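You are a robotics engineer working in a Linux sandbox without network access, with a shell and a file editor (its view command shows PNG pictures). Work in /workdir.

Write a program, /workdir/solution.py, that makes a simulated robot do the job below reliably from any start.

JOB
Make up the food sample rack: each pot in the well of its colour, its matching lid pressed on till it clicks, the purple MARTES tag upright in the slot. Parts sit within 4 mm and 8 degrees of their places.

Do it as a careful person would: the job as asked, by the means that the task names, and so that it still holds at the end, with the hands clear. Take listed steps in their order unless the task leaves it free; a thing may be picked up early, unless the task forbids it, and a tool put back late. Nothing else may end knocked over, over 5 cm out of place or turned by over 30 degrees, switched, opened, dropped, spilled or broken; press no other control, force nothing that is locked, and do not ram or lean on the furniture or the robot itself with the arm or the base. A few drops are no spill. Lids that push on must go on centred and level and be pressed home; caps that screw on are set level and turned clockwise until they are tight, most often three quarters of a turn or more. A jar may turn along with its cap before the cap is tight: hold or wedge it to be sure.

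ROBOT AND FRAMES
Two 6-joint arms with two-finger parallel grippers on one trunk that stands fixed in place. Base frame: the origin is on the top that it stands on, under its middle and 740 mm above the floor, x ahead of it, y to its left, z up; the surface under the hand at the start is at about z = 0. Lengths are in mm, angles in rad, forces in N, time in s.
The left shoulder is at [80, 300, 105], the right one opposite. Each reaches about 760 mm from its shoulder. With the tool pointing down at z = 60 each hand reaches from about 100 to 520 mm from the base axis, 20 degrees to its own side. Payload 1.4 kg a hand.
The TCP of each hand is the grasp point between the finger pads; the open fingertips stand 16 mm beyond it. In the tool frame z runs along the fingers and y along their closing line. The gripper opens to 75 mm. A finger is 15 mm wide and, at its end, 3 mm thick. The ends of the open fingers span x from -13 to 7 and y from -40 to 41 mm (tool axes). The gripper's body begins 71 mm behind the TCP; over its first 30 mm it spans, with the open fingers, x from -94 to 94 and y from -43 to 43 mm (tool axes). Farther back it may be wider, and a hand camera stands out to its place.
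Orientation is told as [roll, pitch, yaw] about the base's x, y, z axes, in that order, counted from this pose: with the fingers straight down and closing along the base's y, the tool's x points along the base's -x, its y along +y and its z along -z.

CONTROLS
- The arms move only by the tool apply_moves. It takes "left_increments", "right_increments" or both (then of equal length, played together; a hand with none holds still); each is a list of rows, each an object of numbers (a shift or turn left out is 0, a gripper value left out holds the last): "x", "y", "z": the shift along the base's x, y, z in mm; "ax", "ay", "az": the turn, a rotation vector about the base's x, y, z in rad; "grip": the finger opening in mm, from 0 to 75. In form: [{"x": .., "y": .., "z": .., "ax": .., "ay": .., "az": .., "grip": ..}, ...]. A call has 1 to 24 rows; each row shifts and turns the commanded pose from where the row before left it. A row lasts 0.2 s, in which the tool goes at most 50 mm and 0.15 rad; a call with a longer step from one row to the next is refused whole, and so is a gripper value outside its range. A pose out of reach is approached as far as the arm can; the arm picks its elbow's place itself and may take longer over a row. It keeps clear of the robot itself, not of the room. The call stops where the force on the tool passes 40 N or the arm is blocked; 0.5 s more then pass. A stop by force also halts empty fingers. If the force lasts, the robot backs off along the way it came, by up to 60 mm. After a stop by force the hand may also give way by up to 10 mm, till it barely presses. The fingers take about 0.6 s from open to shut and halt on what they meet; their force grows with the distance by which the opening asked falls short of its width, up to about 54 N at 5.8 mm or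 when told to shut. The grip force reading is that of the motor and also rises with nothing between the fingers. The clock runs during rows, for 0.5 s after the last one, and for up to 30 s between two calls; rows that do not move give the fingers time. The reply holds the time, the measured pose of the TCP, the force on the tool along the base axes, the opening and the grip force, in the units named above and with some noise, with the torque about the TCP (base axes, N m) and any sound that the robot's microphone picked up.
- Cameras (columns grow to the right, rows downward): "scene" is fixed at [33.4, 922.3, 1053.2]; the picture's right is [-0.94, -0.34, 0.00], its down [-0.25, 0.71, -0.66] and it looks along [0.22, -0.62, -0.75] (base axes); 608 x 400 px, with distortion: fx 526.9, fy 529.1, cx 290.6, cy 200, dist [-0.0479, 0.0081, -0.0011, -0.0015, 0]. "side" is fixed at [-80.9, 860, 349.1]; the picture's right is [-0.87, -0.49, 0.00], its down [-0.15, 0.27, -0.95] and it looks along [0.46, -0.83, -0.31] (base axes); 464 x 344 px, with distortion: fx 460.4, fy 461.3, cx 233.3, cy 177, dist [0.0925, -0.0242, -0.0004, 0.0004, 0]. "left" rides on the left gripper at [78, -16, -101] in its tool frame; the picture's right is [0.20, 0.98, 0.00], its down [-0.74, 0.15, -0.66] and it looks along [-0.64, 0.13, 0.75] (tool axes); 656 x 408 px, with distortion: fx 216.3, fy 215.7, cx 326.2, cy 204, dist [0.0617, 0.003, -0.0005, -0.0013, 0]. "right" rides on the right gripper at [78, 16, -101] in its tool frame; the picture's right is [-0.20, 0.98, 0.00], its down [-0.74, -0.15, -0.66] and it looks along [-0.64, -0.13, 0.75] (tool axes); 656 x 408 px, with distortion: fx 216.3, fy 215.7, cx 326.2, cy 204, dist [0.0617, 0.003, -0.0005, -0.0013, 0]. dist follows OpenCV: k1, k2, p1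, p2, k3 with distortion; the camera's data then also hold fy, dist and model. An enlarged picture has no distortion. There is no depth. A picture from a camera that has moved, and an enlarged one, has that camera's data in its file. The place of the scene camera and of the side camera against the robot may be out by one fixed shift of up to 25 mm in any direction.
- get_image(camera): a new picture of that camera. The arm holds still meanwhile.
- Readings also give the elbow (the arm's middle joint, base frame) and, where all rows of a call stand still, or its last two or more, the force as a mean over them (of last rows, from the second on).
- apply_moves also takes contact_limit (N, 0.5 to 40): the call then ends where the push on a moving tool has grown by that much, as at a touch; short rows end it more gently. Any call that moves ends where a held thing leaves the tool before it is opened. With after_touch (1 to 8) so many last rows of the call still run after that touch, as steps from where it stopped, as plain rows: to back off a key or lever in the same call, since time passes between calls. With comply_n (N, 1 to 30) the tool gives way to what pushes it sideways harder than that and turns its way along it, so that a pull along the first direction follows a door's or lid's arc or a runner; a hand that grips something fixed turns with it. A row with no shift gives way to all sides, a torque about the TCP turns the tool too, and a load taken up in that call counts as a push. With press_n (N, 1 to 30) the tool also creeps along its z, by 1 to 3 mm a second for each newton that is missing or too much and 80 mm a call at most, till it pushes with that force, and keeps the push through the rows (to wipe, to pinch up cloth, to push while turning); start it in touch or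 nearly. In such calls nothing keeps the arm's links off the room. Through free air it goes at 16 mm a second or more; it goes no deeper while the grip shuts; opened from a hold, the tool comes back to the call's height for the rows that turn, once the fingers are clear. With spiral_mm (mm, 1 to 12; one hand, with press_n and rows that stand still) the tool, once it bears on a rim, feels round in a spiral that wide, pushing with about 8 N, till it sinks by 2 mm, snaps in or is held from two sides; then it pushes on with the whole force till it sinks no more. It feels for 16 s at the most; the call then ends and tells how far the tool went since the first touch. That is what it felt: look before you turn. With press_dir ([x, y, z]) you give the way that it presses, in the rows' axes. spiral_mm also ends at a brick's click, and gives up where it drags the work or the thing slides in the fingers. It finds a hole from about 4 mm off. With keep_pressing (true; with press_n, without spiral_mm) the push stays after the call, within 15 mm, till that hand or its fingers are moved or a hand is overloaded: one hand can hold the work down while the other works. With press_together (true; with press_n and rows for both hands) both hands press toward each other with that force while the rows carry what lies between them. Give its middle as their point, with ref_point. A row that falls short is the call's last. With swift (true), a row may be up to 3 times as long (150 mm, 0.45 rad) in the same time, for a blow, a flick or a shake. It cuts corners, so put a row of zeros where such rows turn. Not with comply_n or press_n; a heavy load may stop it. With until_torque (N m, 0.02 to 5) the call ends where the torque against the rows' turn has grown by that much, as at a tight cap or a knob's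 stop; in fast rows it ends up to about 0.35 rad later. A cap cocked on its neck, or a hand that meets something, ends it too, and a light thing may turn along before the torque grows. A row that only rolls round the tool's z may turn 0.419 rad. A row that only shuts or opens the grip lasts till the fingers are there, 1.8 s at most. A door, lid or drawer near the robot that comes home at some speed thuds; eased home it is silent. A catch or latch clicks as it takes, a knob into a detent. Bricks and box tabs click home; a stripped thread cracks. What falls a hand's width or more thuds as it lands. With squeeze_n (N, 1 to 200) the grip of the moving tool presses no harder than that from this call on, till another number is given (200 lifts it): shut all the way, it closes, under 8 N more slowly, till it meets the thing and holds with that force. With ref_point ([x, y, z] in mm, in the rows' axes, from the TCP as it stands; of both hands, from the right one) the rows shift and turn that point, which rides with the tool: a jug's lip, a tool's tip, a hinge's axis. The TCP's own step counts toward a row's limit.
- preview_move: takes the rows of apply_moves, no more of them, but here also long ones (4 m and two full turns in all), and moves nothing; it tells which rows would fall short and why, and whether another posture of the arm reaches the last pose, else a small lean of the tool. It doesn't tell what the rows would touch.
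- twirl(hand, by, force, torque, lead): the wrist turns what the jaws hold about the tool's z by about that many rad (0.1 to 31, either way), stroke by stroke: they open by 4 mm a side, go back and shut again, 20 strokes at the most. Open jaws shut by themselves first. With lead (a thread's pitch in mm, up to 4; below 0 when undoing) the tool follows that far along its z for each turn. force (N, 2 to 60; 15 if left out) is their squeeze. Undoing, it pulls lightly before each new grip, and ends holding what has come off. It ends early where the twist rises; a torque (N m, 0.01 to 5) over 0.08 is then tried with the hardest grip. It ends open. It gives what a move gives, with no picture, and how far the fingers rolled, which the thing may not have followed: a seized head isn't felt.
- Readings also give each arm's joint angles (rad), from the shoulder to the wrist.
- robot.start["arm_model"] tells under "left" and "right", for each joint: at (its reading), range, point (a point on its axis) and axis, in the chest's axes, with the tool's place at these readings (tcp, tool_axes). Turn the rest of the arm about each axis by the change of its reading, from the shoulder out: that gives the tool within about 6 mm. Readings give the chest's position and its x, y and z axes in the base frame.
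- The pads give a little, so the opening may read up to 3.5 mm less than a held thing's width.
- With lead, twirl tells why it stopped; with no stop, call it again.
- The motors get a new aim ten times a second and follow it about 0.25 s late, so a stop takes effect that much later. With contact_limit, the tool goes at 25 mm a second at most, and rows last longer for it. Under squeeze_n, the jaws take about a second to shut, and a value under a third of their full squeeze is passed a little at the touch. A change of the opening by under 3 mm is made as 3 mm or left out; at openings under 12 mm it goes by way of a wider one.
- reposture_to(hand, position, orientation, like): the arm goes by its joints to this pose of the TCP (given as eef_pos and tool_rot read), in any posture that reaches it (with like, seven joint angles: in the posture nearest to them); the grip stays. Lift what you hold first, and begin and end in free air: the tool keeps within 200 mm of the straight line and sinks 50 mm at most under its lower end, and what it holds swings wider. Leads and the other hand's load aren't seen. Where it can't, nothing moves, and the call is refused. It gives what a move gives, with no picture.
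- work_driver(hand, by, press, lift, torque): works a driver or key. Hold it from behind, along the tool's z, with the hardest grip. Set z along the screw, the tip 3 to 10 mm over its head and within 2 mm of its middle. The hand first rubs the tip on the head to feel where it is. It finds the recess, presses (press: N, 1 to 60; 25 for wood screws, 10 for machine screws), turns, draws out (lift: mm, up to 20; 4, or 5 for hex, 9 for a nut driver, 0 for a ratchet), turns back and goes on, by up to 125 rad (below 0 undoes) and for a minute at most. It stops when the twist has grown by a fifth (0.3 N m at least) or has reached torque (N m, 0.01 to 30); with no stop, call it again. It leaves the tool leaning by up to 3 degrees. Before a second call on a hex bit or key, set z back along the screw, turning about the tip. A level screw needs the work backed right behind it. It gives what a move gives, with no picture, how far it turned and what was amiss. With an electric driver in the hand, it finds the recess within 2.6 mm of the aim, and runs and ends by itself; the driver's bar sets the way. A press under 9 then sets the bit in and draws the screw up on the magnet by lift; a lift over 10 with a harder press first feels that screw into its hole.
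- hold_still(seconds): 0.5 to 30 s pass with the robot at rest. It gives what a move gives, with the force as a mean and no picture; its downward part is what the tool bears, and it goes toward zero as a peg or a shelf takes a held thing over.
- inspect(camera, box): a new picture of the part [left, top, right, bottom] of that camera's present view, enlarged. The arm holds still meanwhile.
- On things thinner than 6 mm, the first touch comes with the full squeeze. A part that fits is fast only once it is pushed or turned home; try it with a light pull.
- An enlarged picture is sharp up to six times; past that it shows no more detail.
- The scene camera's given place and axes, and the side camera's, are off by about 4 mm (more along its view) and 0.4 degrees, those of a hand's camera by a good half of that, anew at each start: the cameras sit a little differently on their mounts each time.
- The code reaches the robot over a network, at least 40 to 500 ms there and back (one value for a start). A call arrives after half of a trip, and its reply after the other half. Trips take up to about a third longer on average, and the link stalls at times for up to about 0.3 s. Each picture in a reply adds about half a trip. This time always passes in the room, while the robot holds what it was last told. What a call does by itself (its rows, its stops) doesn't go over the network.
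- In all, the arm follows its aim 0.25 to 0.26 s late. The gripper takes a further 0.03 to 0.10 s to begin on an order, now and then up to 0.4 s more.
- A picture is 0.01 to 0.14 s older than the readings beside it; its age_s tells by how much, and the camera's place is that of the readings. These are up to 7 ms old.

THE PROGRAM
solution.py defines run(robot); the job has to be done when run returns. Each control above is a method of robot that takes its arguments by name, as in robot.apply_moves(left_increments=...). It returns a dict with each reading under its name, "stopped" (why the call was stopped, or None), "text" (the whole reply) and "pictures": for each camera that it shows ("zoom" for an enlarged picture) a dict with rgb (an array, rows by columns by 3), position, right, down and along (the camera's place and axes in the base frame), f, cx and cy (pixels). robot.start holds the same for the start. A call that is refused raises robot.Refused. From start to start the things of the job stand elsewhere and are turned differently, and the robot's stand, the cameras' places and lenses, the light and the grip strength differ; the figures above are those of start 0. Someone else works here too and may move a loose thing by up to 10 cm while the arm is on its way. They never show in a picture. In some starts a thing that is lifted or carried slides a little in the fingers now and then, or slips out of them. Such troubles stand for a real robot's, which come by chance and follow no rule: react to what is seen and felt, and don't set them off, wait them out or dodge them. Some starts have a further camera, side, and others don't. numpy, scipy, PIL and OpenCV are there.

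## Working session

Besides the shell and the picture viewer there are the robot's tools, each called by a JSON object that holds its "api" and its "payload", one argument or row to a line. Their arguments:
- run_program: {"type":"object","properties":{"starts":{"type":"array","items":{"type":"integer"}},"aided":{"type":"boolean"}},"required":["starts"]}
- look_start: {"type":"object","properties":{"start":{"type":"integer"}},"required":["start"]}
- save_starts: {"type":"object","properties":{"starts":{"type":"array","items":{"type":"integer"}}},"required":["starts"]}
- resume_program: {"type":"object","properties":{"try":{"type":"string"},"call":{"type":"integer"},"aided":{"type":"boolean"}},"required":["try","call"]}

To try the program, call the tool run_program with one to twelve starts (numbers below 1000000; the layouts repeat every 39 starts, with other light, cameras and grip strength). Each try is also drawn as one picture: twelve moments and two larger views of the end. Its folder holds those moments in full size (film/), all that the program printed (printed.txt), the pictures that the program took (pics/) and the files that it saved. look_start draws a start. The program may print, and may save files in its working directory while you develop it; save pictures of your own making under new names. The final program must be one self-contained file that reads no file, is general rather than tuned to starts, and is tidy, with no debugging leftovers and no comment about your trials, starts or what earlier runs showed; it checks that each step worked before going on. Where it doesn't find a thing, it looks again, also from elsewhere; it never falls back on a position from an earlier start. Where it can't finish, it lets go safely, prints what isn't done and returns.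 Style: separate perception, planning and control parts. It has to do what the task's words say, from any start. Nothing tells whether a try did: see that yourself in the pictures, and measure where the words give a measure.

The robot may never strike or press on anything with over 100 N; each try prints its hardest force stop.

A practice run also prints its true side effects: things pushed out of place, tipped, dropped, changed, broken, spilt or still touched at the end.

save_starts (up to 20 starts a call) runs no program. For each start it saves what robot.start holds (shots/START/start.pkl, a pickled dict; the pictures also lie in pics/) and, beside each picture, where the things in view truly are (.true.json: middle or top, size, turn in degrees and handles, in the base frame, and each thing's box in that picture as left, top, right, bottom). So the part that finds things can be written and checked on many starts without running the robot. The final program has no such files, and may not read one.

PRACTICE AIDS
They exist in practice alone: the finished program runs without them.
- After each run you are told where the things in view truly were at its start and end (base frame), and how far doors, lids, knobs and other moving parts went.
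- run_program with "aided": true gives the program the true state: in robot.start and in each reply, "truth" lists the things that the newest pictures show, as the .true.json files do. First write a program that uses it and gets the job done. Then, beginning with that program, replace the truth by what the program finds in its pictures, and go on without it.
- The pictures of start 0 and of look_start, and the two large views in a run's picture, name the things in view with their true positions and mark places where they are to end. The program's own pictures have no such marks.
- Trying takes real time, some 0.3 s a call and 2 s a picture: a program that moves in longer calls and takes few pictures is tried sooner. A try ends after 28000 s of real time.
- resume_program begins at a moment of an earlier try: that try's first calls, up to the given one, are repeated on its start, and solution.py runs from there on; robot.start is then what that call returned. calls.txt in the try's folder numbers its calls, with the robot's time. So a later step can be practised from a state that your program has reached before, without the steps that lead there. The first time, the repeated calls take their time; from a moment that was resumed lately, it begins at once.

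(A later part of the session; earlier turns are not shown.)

{"api": "run_program", "payload": {
  "starts": [210,211,212,213,214,215,216,217,218,219,220,221]
}}

```text
start 210: the program ran to its end; ended at 533 s after 372 calls; force stops 0; side effects: none; picture: runs/030_start210/film.png
truly, at the start (base frame, mm): sample rack middle [312.0, -171.0, 22.0], turned -129.0 degrees; lentil sample middle [414.0, 167.0, 29.0], turned 145.0 degrees; fish sample middle [454.0, 252.0, 29.0], turned -141.0 degrees; meat sample middle [328.0, 110.0, 29.0], turned -157.0 degrees; spinach sample middle [197.0, 142.0, 29.0], turned 177.0 degrees; custard sample middle [440.0, 63.0, 29.0], turned -28.0 degrees; tuesday tag middle [514.0, -212.0, 32.0], turned -107.0 degrees; sample lid middle [361.0, -436.0, 7.0], turned 171.0 degrees; sample lid middle [562.0, -369.0, 7.0], turned -178.0 degrees; sample lid middle [182.0, -456.0, 7.0], turned -36.0 degrees; sample lid middle [619.0, -477.0, 7.0], turned -89.0 degrees; sample lid middle [459.0, -484.0, 7.0], turned -143.0 degrees; thursday tag middle [539.0, -131.0, 32.0], turned -107.0 degrees; tag holder middle [539.0, -131.0, 12.0], turned -107.0 degrees; monday tag middle [564.0, -49.0, 32.0], turned -107.0 degrees; leaflet middle [714.0, -142.0, 133.0], turned -91.0 degrees
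truly, at the end (base frame, mm): sample rack middle [312.0, -171.0, 22.0], turned -129.0 degrees; lentil sample middle [394.0, -134.0, 37.0], turned 77.0 degrees; fish sample middle [343.0, -197.0, 37.0], turned -180.0 degrees; meat sample middle [292.0, -258.0, 37.0], turned 155.0 degrees; spinach sample middle [331.0, -84.0, 37.0], turned 141.0 degrees; custard sample middle [281.0, -145.0, 37.0], turned -45.0 degrees; tuesday tag middle [231.0, -207.0, 52.0], turned -129.0 degrees; sample lid middle [394.0, -134.0, 63.0], turned -119.0 degrees; sample lid middle [343.0, -197.0, 62.0], turned -148.0 degrees; sample lid middle [292.0, -258.0, 62.0], turned 34.0 degrees; sample lid middle [331.0, -84.0, 62.0], turned -30.0 degrees; sample lid middle [281.0, -145.0, 62.0], turned -64.0 degrees
Setback: the orange pot has been moved.
The rack is made up.

start 211: the program ran to its end; ended at 580 s after 401 calls; force stops 0; side effects: none; picture: runs/030_start211/film.png
truly, at the start (base frame, mm): sample rack middle [216.0, -114.0, 22.0], turned -94.0 degrees; lentil sample middle [471.0, 90.0, 29.0], turned 3.0 degrees; fish sample middle [213.0, 240.0, 29.0], turned -151.0 degrees; meat sample middle [519.0, -362.0, 29.0], turned 118.0 degrees; spinach sample middle [310.0, 164.0, 29.0], turned 16.0 degrees; custard sample middle [508.0, 174.0, 29.0], turned 43.0 degrees; tuesday tag middle [500.0, -235.0, 32.0], turned -90.0 degrees; sample lid middle [204.0, -590.0, 7.0], turned -30.0 degrees; sample lid middle [397.0, -397.0, 7.0], turned 119.0 degrees; sample lid middle [136.0, -450.0, 7.0], turned 5.0 degrees; sample lid middle [370.0, -205.0, 7.0], turned 43.0 degrees; sample lid middle [274.0, -436.0, 7.0], turned -69.0 degrees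; thursday tag middle [500.0, -150.0, 32.0], turned -90.0 degrees; tag holder middle [500.0, -150.0, 12.0], turned -90.0 degrees; monday tag middle [500.0, -65.0, 32.0], turned -90.0 degrees; steel pan middle [730.0, 380.0, 33.0], turned -87.0 degrees
truly, at the end (base frame, mm): sample rack middle [216.0, -114.0, 22.0], turned -94.0 degrees; lentil sample middle [260.0, -36.0, 37.0], turned -25.0 degrees; fish sample middle [255.0, -115.0, 37.0], turned 132.0 degrees; meat sample middle [250.0, -196.0, 37.0], turned 151.0 degrees; spinach sample middle [180.0, -32.0, 37.0], turned -40.0 degrees; custard sample middle [175.0, -110.0, 37.0], turned -31.0 degrees; tuesday tag middle [171.0, -191.0, 52.0], turned -94.0 degrees; sample lid middle [260.0, -36.0, 62.0], turned 85.0 degrees; sample lid middle [255.0, -115.0, 63.0], turned -169.0 degrees; sample lid middle [250.0, -196.0, 62.0], turned 138.0 degrees; sample lid middle [180.0, -32.0, 62.0], turned 106.0 degrees; sample lid middle [175.0, -110.0, 62.0], turned 4.0 degrees
Setback: the orange pot has been moved.
The rack is made up.

start 212: the program ran to its end; ended at 608 s after 352 calls; force stops 0; side effects: none; picture: runs/030_start212/film.png
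truly, at the start (base frame, mm): sample rack middle [327.0, -55.0, 22.0], turned -174.0 degrees; lentil sample middle [308.0, 272.0, 29.0], turned -108.0 degrees; fish sample middle [166.0, 145.0, 29.0], turned 83.0 degrees; meat sample middle [394.0, 191.0, 29.0], turned 91.0 degrees; spinach sample middle [325.0, 111.0, 29.0], turned -11.0 degrees; custard sample middle [484.0, 200.0, 29.0], turned 132.0 degrees; tuesday tag middle [500.0, -135.0, 32.0], turned -90.0 degrees; sample lid middle [197.0, -354.0, 7.0], turned 149.0 degrees; sample lid middle [384.0, -257.0, 7.0], turned -85.0 degrees; sample lid middle [475.0, -327.0, 7.0], turned 75.0 degrees; sample lid middle [318.0, -341.0, 7.0], turned 79.0 degrees; sample lid middle [488.0, -237.0, 7.0], turned -168.0 degrees; thursday tag middle [500.0, -50.0, 32.0], turned -90.0 degrees; tag holder middle [500.0, -50.0, 12.0], turned -90.0 degrees; monday tag middle [500.0, 35.0, 32.0], turned -90.0 degrees; leaflet middle [715.0, -107.0, 133.0], turned -92.0 degrees
truly, at the end (base frame, mm): sample rack middle [327.0, -55.0, 22.0], turned -174.0 degrees; lentil sample middle [411.0, -86.0, 37.0], turned -148.0 degrees; fish sample middle [332.0, -96.0, 37.0], turned 44.0 degrees; meat sample middle [253.0, -103.0, 37.0], turned 30.0 degrees; spinach sample middle [401.0, -7.0, 37.0], turned -17.0 degrees; custard sample middle [323.0, -16.0, 37.0], turned 111.0 degrees; tuesday tag middle [244.0, -24.0, 52.0], turned 6.0 degrees; sample lid middle [411.0, -86.0, 62.0], turned -128.0 degrees; sample lid middle [332.0, -96.0, 62.0], turned -55.0 degrees; sample lid middle [253.0, -103.0, 62.0], turned 125.0 degrees; sample lid middle [401.0, -7.0, 62.0], turned 144.0 degrees; sample lid middle [323.0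, -16.0, 63.0], turned -128.0 degrees
The rack is made up.

start 213: the program ran to its end; ended at 687 s after 384 calls; force stops 0; side effects: none; picture: runs/030_start213/film.png
truly, at the start (base frame, mm): sample rack middle [208.0, 35.0, 22.0], turned -169.0 degrees; lentil sample middle [513.0, 423.0, 29.0], turned 173.0 degrees; fish sample middle [156.0, 441.0, 29.0], turned 140.0 degrees; meat sample middle [413.0, 99.0, 29.0], turned 54.0 degrees; spinach sample middle [504.0, 345.0, 29.0], turned 28.0 degrees; custard sample middle [274.0, 266.0, 29.0], turned 65.0 degrees; tuesday tag middle [516.0, 29.0, 32.0], turned -102.0 degrees; sample lid middle [425.0, -36.0, 7.0], turned 39.0 degrees; sample lid middle [498.0, -142.0, 7.0], turned 151.0 degrees; sample lid middle [259.0, -322.0, 7.0], turned 86.0 degrees; sample lid middle [399.0, -329.0, 7.0], turned -118.0 degrees; sample lid middle [259.0, -163.0, 7.0], turned -80.0 degrees; monday tag middle [552.0, 195.0, 32.0], turned -102.0 degrees; thursday tag middle [534.0, 112.0, 32.0], turned -102.0 degrees; tag holder middle [534.0, 112.0, 12.0], turned -102.0 degrees; pot box middle [730.0, -480.0, 65.0], turned -98.0 degrees
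truly, at the end (base frame, mm): sample rack middle [208.0, 35.0, 22.0], turned -169.0 degrees; lentil sample middle [294.0, 13.0, 37.0], turned 74.0 degrees; fish sample middle [216.0, -3.0, 37.0], turned -8.0 degrees; meat sample middle [137.0, -19.0, 37.0], turned 7.0 degrees; spinach sample middle [278.0, 90.0, 37.0], turned -22.0 degrees; custard sample middle [200.0, 75.0, 37.0], turned 17.0 degrees; tuesday tag middle [122.0, 59.0, 52.0], turned -168.0 degrees; sample lid middle [294.0, 13.0, 62.0], turned 57.0 degrees; sample lid middle [216.0, -3.0, 62.0], turned -167.0 degrees; sample lid middle [137.0, -19.0, 62.0], turned 149.0 degrees; sample lid middle [278.0, 90.0, 62.0], turned -52.0 degrees; sample lid middle [200.0, 75.0, 62.0], turned -26.0 degrees
Setback: the yellow lid has been moved.
The rack is made up.

start 214: the program ran to its end; ended at 657 s after 381 calls; force stops 0; side effects: none; picture: runs/030_start214/film.png
truly, at the start (base frame, mm): sample rack middle [281.0, -148.0, 22.0], turned -6.0 degrees; lentil sample middle [314.0, 187.0, 29.0], turned 68.0 degrees; fish sample middle [383.0, 27.0, 29.0], turned 17.0 degrees; meat sample middle [462.0, 130.0, 29.0], turned -63.0 degrees; spinach sample middle [80.0, -68.0, 29.0], turned -169.0 degrees; custard sample middle [320.0, -332.0, 29.0], turned 120.0 degrees; tuesday tag middle [515.0, -359.0, 32.0], turned -88.0 degrees; sample lid middle [124.0, -473.0, 7.0], turned -57.0 degrees; sample lid middle [169.0, -616.0, 7.0], turned -47.0 degrees; sample lid middle [198.0, -376.0, 7.0], turned 170.0 degrees; sample lid middle [481.0, -562.0, 7.0], turned 60.0 degrees; sample lid middle [294.0, -476.0, 7.0], turned 65.0 degrees; thursday tag middle [513.0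, -274.0, 32.0], turned -88.0 degrees; tag holder middle [513.0, -274.0, 12.0], turned -88.0 degrees; monday tag middle [510.0, -189.0, 32.0], turned -88.0 degrees; leaflet middle [675.0, -205.0, 133.0], turned -84.0 degrees
truly, at the end (base frame, mm): sample rack middle [281.0, -148.0, 22.0], turned -6.0 degrees; lentil sample middle [205.0, -98.0, 37.0], turned 21.0 degrees; fish sample middle [284.0, -108.0, 37.0], turned 12.0 degrees; meat sample middle [364.0, -116.0, 37.0], turned -94.0 degrees; spinach sample middle [196.0, -179.0, 37.0], turned 88.0 degrees; custard sample middle [277.0, -187.0, 37.0], turned 169.0 degrees; tuesday tag middle [356.0, -196.0, 52.0], turned -6.0 degrees; sample lid middle [205.0, -98.0, 62.0], turned 79.0 degrees; sample lid middle [284.0, -108.0, 62.0], turned 64.0 degrees; sample lid middle [364.0, -116.0, 62.0], turned -102.0 degrees; sample lid middle [196.0, -179.0, 62.0], turned 117.0 degrees; sample lid middle [277.0, -187.0, 62.0], turned 143.0 degrees; thursday tag middle [511.0, -273.0, 32.0], turned -89.0 degrees; tag holder middle [511.0, -274.0, 12.0], turned -89.0 degrees
The rack is made up.

start 215: the program ran to its end; ended at 558 s after 356 calls; force stops 0; side effects: none; picture: runs/030_start215/film.png
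truly, at the start (base frame, mm): sample rack middle [229.0, -57.0, 22.0], turned -13.0 degrees; lentil sample middle [343.0, 157.0, 29.0], turned -93.0 degrees; fish sample middle [562.0, 11.0, 29.0], turned 153.0 degrees; meat sample middle [360.0, 281.0, 29.0], turned -150.0 degrees; spinach sample middle [487.0, 167.0, 29.0], turned -138.0 degrees; custard sample middle [263.0, 148.0, 29.0], turned 7.0 degrees; tuesday tag middle [523.0, -268.0, 32.0], turned -80.0 degrees; sample lid middle [393.0, -243.0, 7.0], turned 62.0 degrees; sample lid middle [249.0, -495.0, 7.0], turned 107.0 degrees; sample lid middle [269.0, -258.0, 7.0], turned -176.0 degrees; sample lid middle [343.0, -408.0, 7.0], turned 145.0 degrees; sample lid middle [468.0, -498.0, 7.0], turned -114.0 degrees; thursday tag middle [508.0, -185.0, 32.0], turned -80.0 degrees; tag holder middle [508.0, -185.0, 12.0], turned -80.0 degrees; monday tag middle [493.0, -101.0, 32.0], turned -80.0 degrees; leaflet middle [722.0, -163.0, 133.0], turned -91.0 degrees
truly, at the end (base frame, mm): sample rack middle [229.0, -57.0, 22.0], turned -13.0 degrees; lentil sample middle [160.0, 0.0, 37.0], turned -137.0 degrees; fish sample middle [237.0, -18.0, 37.0], turned -166.0 degrees; meat sample middle [315.0, -35.0, 37.0], turned 162.0 degrees; spinach sample middle [142.0, -78.0, 37.0], turned 163.0 degrees; custard sample middle [221.0, -96.0, 37.0], turned -24.0 degrees; tuesday tag middle [299.0, -114.0, 52.0], turned -13.0 degrees; sample lid middle [160.0, 0.0, 62.0], turned 123.0 degrees; sample lid middle [237.0, -18.0, 62.0], turned -166.0 degrees; sample lid middle [315.0, -35.0, 62.0], turned -141.0 degrees; sample lid middle [142.0, -78.0, 62.0], turned -125.0 degrees; sample lid middle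 [221.0, -96.0, 62.0], turned -67.0 degrees
The rack is made up.

start 216: the program ran to its end; ended at 623 s after 371 calls; force stops 0; side effects: none; picture: runs/030_start216/film.png
truly, at the start (base frame, mm): sample rack middle [207.0, 59.0, 22.0], turned 114.0 degrees; lentil sample middle [183.0, 267.0, 29.0], turned 180.0 degrees; fish sample middle [406.0, 220.0, 29.0], turned -129.0 degrees; meat sample middle [375.0, 359.0, 29.0], turned -140.0 degrees; spinach sample middle [286.0, 332.0, 29.0], turned 83.0 degrees; custard sample middle [509.0, 328.0, 29.0], turned -156.0 degrees; tuesday tag middle [491.0, 36.0, 32.0], turned -96.0 degrees; sample lid middle [384.0, -86.0, 7.0], turned 105.0 degrees; sample lid middle [333.0, -215.0, 7.0], turned -14.0 degrees; sample lid middle [417.0, -246.0, 7.0], turned -88.0 degrees; sample lid middle [109.0, -141.0, 7.0], turned -67.0 degrees; sample lid middle [396.0, 105.0, 7.0], turned 27.0 degrees; monday tag middle [509.0, 205.0, 32.0], turned -96.0 degrees; thursday tag middle [500.0, 121.0, 32.0], turned -96.0 degrees; tag holder middle [500.0, 121.0, 12.0], turned -96.0 degrees; leaflet middle [715.0, 182.0, 133.0], turned -91.0 degrees
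truly, at the end (base frame, mm): sample rack middle [207.0, 59.0, 22.0], turned 114.0 degrees; lentil sample middle [204.0, -29.0, 37.0], turned 98.0 degrees; fish sample middle [172.0, 43.0, 37.0], turned 178.0 degrees; meat sample middle [139.0, 117.0, 37.0], turned 144.0 degrees; spinach sample middle [278.0, 3.0, 37.0], turned 27.0 degrees; custard sample middle [245.0, 76.0, 37.0], turned 135.0 degrees; tuesday tag middle [211.0, 148.0, 52.0], turned -66.0 degrees; sample lid middle [204.0, -29.0, 62.0], turned 126.0 degrees; sample lid middle [172.0, 43.0, 62.0], turned 39.0 degrees; sample lid middle [139.0, 117.0, 62.0], turned -19.0 degrees; sample lid middle [278.0, 3.0, 62.0], turned -71.0 degrees; sample lid middle [245.0, 76.0, 62.0], turned 6.0 degrees
Setback: stopped in row 4 (left hand): the held thing left the tool; the commanded pose is now the measured one.
Setback: the orange lid has been moved.
The rack is made up.

start 217: the program ran to its end; ended at 524 s after 359 calls; force stops 0; side effects: none; picture: runs/030_start217/film.png
truly, at the start (base frame, mm): sample rack middle [299.0, 26.0, 22.0], turned -1.0 degrees; lentil sample middle [328.0, 309.0, 29.0], turned -83.0 degrees; fish sample middle [426.0, 422.0, 29.0], turned 112.0 degrees; meat sample middle [209.0, 237.0, 29.0], turned 162.0 degrees; spinach sample middle [381.0, 172.0, 29.0], turned -163.0 degrees; custard sample middle [334.0, 496.0, 29.0], turned -34.0 degrees; tuesday tag middle [470.0, 68.0, 32.0], turned -97.0 degrees; sample lid middle [221.0, -149.0, 7.0], turned 163.0 degrees; sample lid middle [292.0, -258.0, 7.0], turned -50.0 degrees; sample lid middle [463.0, -116.0, 7.0], turned -88.0 degrees; sample lid middle [449.0, -218.0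, 7.0], turned -161.0 degrees; sample lid middle [440.0, -333.0, 7.0], turned -162.0 degrees; monday tag middle [490.0, 236.0, 32.0], turned -97.0 degrees; thursday tag middle [480.0, 152.0, 32.0], turned -97.0 degrees; tag holder middle [480.0, 152.0, 12.0], turned -97.0 degrees; leaflet middle [659.0, 88.0, 133.0], turned -85.0 degrees
truly, at the end (base frame, mm): sample rack middle [299.0, 26.0, 22.0], turned -1.0 degrees; lentil sample middle [219.0, 67.0, 37.0], turned -140.0 degrees; fish sample middle [300.0, 66.0, 37.0], turned 51.0 degrees; meat sample middle [379.0, 64.0, 37.0], turned 132.0 degrees; spinach sample middle [219.0, -13.0, 37.0], turned 153.0 degrees; custard sample middle [298.0, -13.0, 37.0], turned -106.0 degrees; tuesday tag middle [379.0, -15.0, 52.0], turned 179.0 degrees; sample lid middle [219.0, 67.0, 62.0], turned -172.0 degrees; sample lid middle [300.0, 66.0, 62.0], turned -5.0 degrees; sample lid middle [379.0, 64.0, 62.0], turned -64.0 degrees; sample lid middle [219.0, -13.0, 62.0], turned -98.0 degrees; sample lid middle [298.0, -13.0, 62.0], turned -108.0 degrees; monday tag middle [490.0, 237.0, 32.0], turned -97.0 degrees
The rack is made up.

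start 218: the program ran to its end; ended at 554 s after 357 calls; force stops 0; side effects: none; picture: runs/030_start218/film.png
truly, at the start (base frame, mm): sample rack middle [306.0, 37.0, 22.0], turned 6.0 degrees; lentil sample middle [321.0, 222.0, 29.0], turned -16.0 degrees; fish sample middle [215.0, 182.0, 29.0], turned -177.0 degrees; meat sample middle [501.0, 175.0, 29.0], turned -56.0 degrees; spinach sample middle [355.0, 363.0, 29.0], turned -168.0 degrees; custard sample middle [455.0, 284.0, 29.0], turned -93.0 degrees; tuesday tag middle [502.0, -186.0, 32.0], turned -90.0 degrees; sample lid middle [321.0, -285.0, 7.0], turned 100.0 degrees; sample lid middle [572.0, -341.0, 7.0], turned 80.0 degrees; sample lid middle [219.0, -146.0, 7.0], turned 54.0 degrees; sample lid middle [325.0, -173.0, 7.0], turned -14.0 degrees; sample lid middle [287.0, -427.0, 7.0], turned 59.0 degrees; thursday tag middle [502.0, -101.0, 32.0], turned -90.0 degrees; tag holder middle [502.0, -101.0, 12.0], turned -90.0 degrees; monday tag middle [502.0, -16.0, 32.0], turned -90.0 degrees; leaflet middle [673.0, 14.0, 133.0], turned -98.0 degrees
truly, at the end (base frame, mm): sample rack middle [306.0, 37.0, 22.0], turned 6.0 degrees; lentil sample middle [222.0, 69.0, 37.0], turned -55.0 degrees; fish sample middle [301.0, 76.0, 37.0], turned 178.0 degrees; meat sample middle [381.0, 85.0, 37.0], turned -75.0 degrees; spinach sample middle [230.0, -10.0, 37.0], turned 118.0 degrees; custard sample middle [309.0, -2.0, 37.0], turned -141.0 degrees; tuesday tag middle [390.0, 6.0, 52.0], turned 6.0 degrees; sample lid middle [222.0, 69.0, 62.0], turned 165.0 degrees; sample lid middle [301.0, 76.0, 62.0], turned 144.0 degrees; sample lid middle [381.0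, 85.0, 62.0], turned 91.0 degrees; sample lid middle [230.0, -10.0, 62.0], turned 21.0 degrees; sample lid middle [309.0, -2.0, 62.0], turned 141.0 degrees
The rack is made up.

start 219: the program ran to its end; ended at 555 s after 348 calls; force stops 0; side effects: none; picture: runs/030_start219/film.png
truly, at the start (base frame, mm): sample rack middle [175.0, -80.0, 22.0], turned 103.0 degrees; lentil sample middle [401.0, 176.0, 29.0], turned 84.0 degrees; fish sample middle [590.0, 57.0, 29.0], turned 63.0 degrees; meat sample middle [426.0, 291.0, 29.0], turned 130.0 degrees; spinach sample middle [227.0, 237.0, 29.0], turned 111.0 degrees; custard sample middle [503.0, 33.0, 29.0], turned -119.0 degrees; tuesday tag middle [492.0, -292.0, 32.0], turned -92.0 degrees; sample lid middle [367.0, -99.0, 7.0], turned 38.0 degrees; sample lid middle [233.0, -370.0, 7.0], turned -133.0 degrees; sample lid middle [401.0, -250.0, 7.0], turned -150.0 degrees; sample lid middle [427.0, -436.0, 7.0], turned -98.0 degrees; sample lid middle [349.0, -347.0, 7.0], turned -72.0 degrees; thursday tag middle [494.0, -207.0, 32.0], turned -92.0 degrees; tag holder middle [494.0, -207.0, 12.0], turned -92.0 degrees; monday tag middle [496.0, -122.0, 32.0], turned -92.0 degrees; leaflet middle [681.0, -223.0, 133.0], turned -92.0 degrees
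truly, at the end (base frame, mm): sample rack middle [175.0, -80.0, 22.0], turned 103.0 degrees; lentil sample middle [153.0, -166.0, 37.0], turned 26.0 degrees; fish sample middle [135.0, -89.0, 37.0], turned 10.0 degrees; meat sample middle [117.0, -11.0, 37.0], turned 54.0 degrees; spinach sample middle [230.0, -149.0, 37.0], turned 33.0 degrees; custard sample middle [214.0, -72.0, 37.0], turned -155.0 degrees; tuesday tag middle [196.0, 7.0, 52.0], turned -77.0 degrees; sample lid middle [153.0, -166.0, 62.0], turned 44.0 degrees; sample lid middle [135.0, -89.0, 62.0], turned -43.0 degrees; sample lid middle [117.0, -11.0, 62.0], turned -80.0 degrees; sample lid middle [231.0, -149.0, 63.0], turned -38.0 degrees; sample lid middle [214.0, -72.0, 62.0], turned -8.0 degrees
The rack is made up.

start 220: the program ran to its end; ended at 669 s after 387 calls; force stops 0; side effects: none; picture: runs/030_start220/film.png
truly, at the start (base frame, mm): sample rack middle [320.0, 48.0, 22.0], turned -167.0 degrees; lentil sample middle [578.0, 367.0, 29.0], turned -74.0 degrees; fish sample middle [198.0, 267.0, 29.0], turned 101.0 degrees; meat sample middle [450.0, 208.0, 29.0], turned 92.0 degrees; spinach sample middle [361.0, 240.0, 29.0], turned 72.0 degrees; custard sample middle [550.0, 275.0, 29.0], turned -164.0 degrees; tuesday tag middle [534.0, -35.0, 32.0], turned -86.0 degrees; sample lid middle [121.0, -70.0, 7.0], turned -132.0 degrees; sample lid middle [347.0, -201.0, 7.0], turned 38.0 degrees; sample lid middle [194.0, -220.0, 7.0], turned 37.0 degrees; sample lid middle [504.0, -257.0, 7.0], turned 20.0 degrees; sample lid middle [525.0, -136.0, 7.0], turned 37.0 degrees; monday tag middle [523.0, 134.0, 32.0], turned -86.0 degrees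; thursday tag middle [528.0, 49.0, 32.0], turned -86.0 degrees; tag holder middle [528.0, 49.0, 12.0], turned -86.0 degrees; leaflet middle [700.0, -58.0, 133.0], turned -95.0 degrees
truly, at the end (base frame, mm): sample rack middle [320.0, 48.0, 22.0], turned -167.0 degrees; lentil sample middle [407.0, 25.0, 37.0], turned -120.0 degrees; fish sample middle [327.0, 9.0, 37.0], turned 53.0 degrees; meat sample middle [250.0, -8.0, 37.0], turned 48.0 degrees; spinach sample middle [388.0, 105.0, 37.0], turned 52.0 degrees; custard sample middle [310.0, 88.0, 37.0], turned 175.0 degrees; tuesday tag middle [233.0, 70.0, 52.0], turned 13.0 degrees; sample lid middle [407.0, 25.0, 63.0], turned -76.0 degrees; sample lid middle [327.0, 9.0, 62.0], turned 69.0 degrees; sample lid middle [250.0, -8.0, 62.0], turned 79.0 degrees; sample lid middle [388.0, 105.0, 62.0], turned 65.0 degrees; sample lid middle [310.0, 88.0, 62.0], turned 61.0 degrees
The rack is made up.

start 221: the program ran to its end; ended at 664 s after 418 calls; force stops 0; side effects: none; picture: runs/030_start221/film.png
truly, at the start (base frame, mm): sample rack middle [256.0, 29.0, 22.0], turned 90.0 degrees; lentil sample middle [412.0, 96.0, 29.0], turned -149.0 degrees; fish sample middle [258.0, 267.0, 29.0], turned 82.0 degrees; meat sample middle [398.0, 248.0, 29.0], turned 105.0 degrees; spinach sample middle [386.0, 359.0, 29.0], turned 66.0 degrees; custard sample middle [495.0, 220.0, 29.0], turned 162.0 degrees; tuesday tag middle [522.0, -42.0, 32.0], turned -93.0 degrees; sample lid middle [288.0, -212.0, 7.0], turned 24.0 degrees; sample lid middle [415.0, -194.0, 7.0], turned 100.0 degrees; sample lid middle [396.0, -354.0, 7.0], turned -149.0 degrees; sample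 lid middle [505.0, -157.0, 7.0], turned 36.0 degrees; sample lid middle [416.0, 3.0, 7.0], turned 8.0 degrees; monday tag middle [530.0, 128.0, 32.0], turned -93.0 degrees; thursday tag middle [526.0, 43.0, 32.0], turned -93.0 degrees; tag holder middle [526.0, 43.0, 12.0], turned -93.0 degrees; leaflet middle [699.0, 124.0, 133.0], turned -97.0 degrees
truly, at the end (base frame, mm): sample rack middle [256.0, 29.0, 22.0], turned 90.0 degrees; lentil sample middle [216.0, -50.0, 37.0], turned 174.0 degrees; fish sample middle [216.0, 30.0, 37.0], turned 28.0 degrees; meat sample middle [215.0, 110.0, 37.0], turned 70.0 degrees; spinach sample middle [295.0, -51.0, 37.0], turned -2.0 degrees; custard sample middle [296.0, 30.0, 37.0], turned 122.0 degrees; tuesday tag middle [296.0, 109.0, 52.0], turned -90.0 degrees; sample lid middle [216.0, -50.0, 62.0], turned 60.0 degrees; sample lid middle [216.0, 30.0, 62.0], turned 146.0 degrees; sample lid middle [215.0, 110.0, 62.0], turned -86.0 degrees; sample lid middle [295.0, -51.0, 62.0], turned 65.0 degrees; sample lid middle [296.0, 30.0, 62.0], turned -1.0 degrees
The rack is made up.
```

```bash
cd /workdir; ls runs/030_start214 runs/030_start214/film; ls runs/030_start214/pics | tail -4; cat > dev/meas.py <<'EOF'
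import numpy as np,sys
W=[(-80,40),(0,40),(80,40),(-80,-40),(0,-40),(80,-40)]
for l in sys.stdin:
    v=[float(x) for x in l.split()]; st,rx,ry,a=v[:4]; c,s=np.cos(np.radians(a)),np.sin(np.radians(a))
    P=np.reshape(v[4:16],(6,2)); e=np.linalg.norm(P-[rx,ry]-np.array(W)@np.array([[c,s],[-s,c]]),axis=1)
    print(int(st),'worst pot %.1f mm, tag %.1f mm, tag turn %.0f deg'%(e[:5].max(),e[5],abs((v[16]-a+90)%180-90)))
EOF
python3 dev/meas.py <<'EOF'
210 312 -171 -129 394 -134 343 -197 292 -258 331 -84 281 -145 231 -207 -129
211 216 -114 -94 260 -36 255 -115 250 -196 180 -32 175 -110 171 -191 -94
212 327 -55 -174 411 -86 332 -96 253 -103 401 -7 323 -16 244 -24 6
213 208 35 -169 294 13 216 -3 137 -19 278 90 200 75 122 59 -168
214 281 -148 -6 205 -98 284 -108 364 -116 196 -179 277 -187 356 -196 -6
215 229 -57 -13 160 0 237 -18 315 -35 142 -78 221 -96 299 -114 -13
216 207 59 114 204 -29 172 43 139 117 278 3 245 76 211 148 -66
217 299 26 -1 219 67 300 66 379 64 219 -13 298 -13 379 -15 179
218 306 37 6 222 69 301 76 381 85 230 -10 309 -2 390 6 6
219 175 -80 103 153 -166 135 -89 117 -11 230 -149 214 -72 196 7 -77
220 320 48 -167 407 25 327 9 250 -8 388 105 310 88 233 70 13
221 256 29 90 216 -50 216 30 215 110 295 -51 296 30 296 109 -90
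EOF
cat > dev/ends.py <<'EOF'
import cv2,glob,sys,numpy as np
T=[]
for d in sorted(glob.glob(f'/workdir/runs/{sys.argv[1]}_start*')):
    f=sorted(glob.glob(d+'/pics/*.png')+glob.glob(d+'/pics/*.jpg'))[-1]; im=cv2.resize(cv2.imread(f),(492,306)); cv2.putText(im,d[-3:],(5,22),0,.8,(0,0,255),2); T.append(im)
while len(T)%3: T.append(T[0]*0)
cv2.imwrite('/workdir/dev/m1.png',np.vstack([np.hstack(T[i:i+3]) for i in range(0,len(T),3)]))
EOF
python3 dev/ends.py 030; grep -c -i "snap\|click" runs/030_start21*/calls.txt runs/030_start22*/calls.txt; tail -3 runs/030_start214/calls.txt | cut -c1-200
```

```text
runs/030_start214:
calls.txt
film
film.png
pics
printed.txt
solution.py

runs/030_start214/film:
00_0s.png
01_26s.png
02_66s.png
03_91s.png
04_115s.png
05_147s.png
06_209s.png
07_261s.png
08_328s.png
09_406s.png
10_565s.png
11_657s.png
426_right.json
426_right.png
428_right.json
428_right.png
210 worst pot 0.8 mm, tag 1.1 mm, tag turn 0 deg
211 worst pot 2.0 mm, tag 0.5 mm, tag turn 0 deg
212 worst pot 1.5 mm, tag 0.9 mm, tag turn 0 deg
213 worst pot 2.0 mm, tag 0.2 mm, tag turn 1 deg
214 worst pot 2.0 mm, tag 0.4 mm, tag turn 0 deg
215 worst pot 1.4 mm, tag 1.0 mm, tag turn 0 deg
216 worst pot 2.1 mm, tag 0.4 mm, tag turn 0 deg
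217 worst pot 1.0 mm, tag 0.8 mm, tag turn 0 deg
218 worst pot 1.4 mm, tag 0.5 mm, tag turn 0 deg
219 worst pot 2.0 mm, tag 0.1 mm, tag turn 0 deg
220 worst pot 2.0 mm, tag 1.0 mm, tag turn 0 deg
221 worst pot 1.4 mm, tag 0.0 mm, tag turn 0 deg
runs/030_start210/calls.txt:0
runs/030_start211/calls.txt:0
runs/030_start212/calls.txt:0
runs/030_start213/calls.txt:0
runs/030_start214/calls.txt:0
runs/030_start215/calls.txt:0
runs/030_start216/calls.txt:0
runs/030_start217/calls.txt:0
runs/030_start218/calls.txt:0
runs/030_start219/calls.txt:0
runs/030_start220/calls.txt:0
runs/030_start221/calls.txt:0
379 651.4 s apply_moves
380 651.7 s get_image
381 656.7 s apply_moves
```

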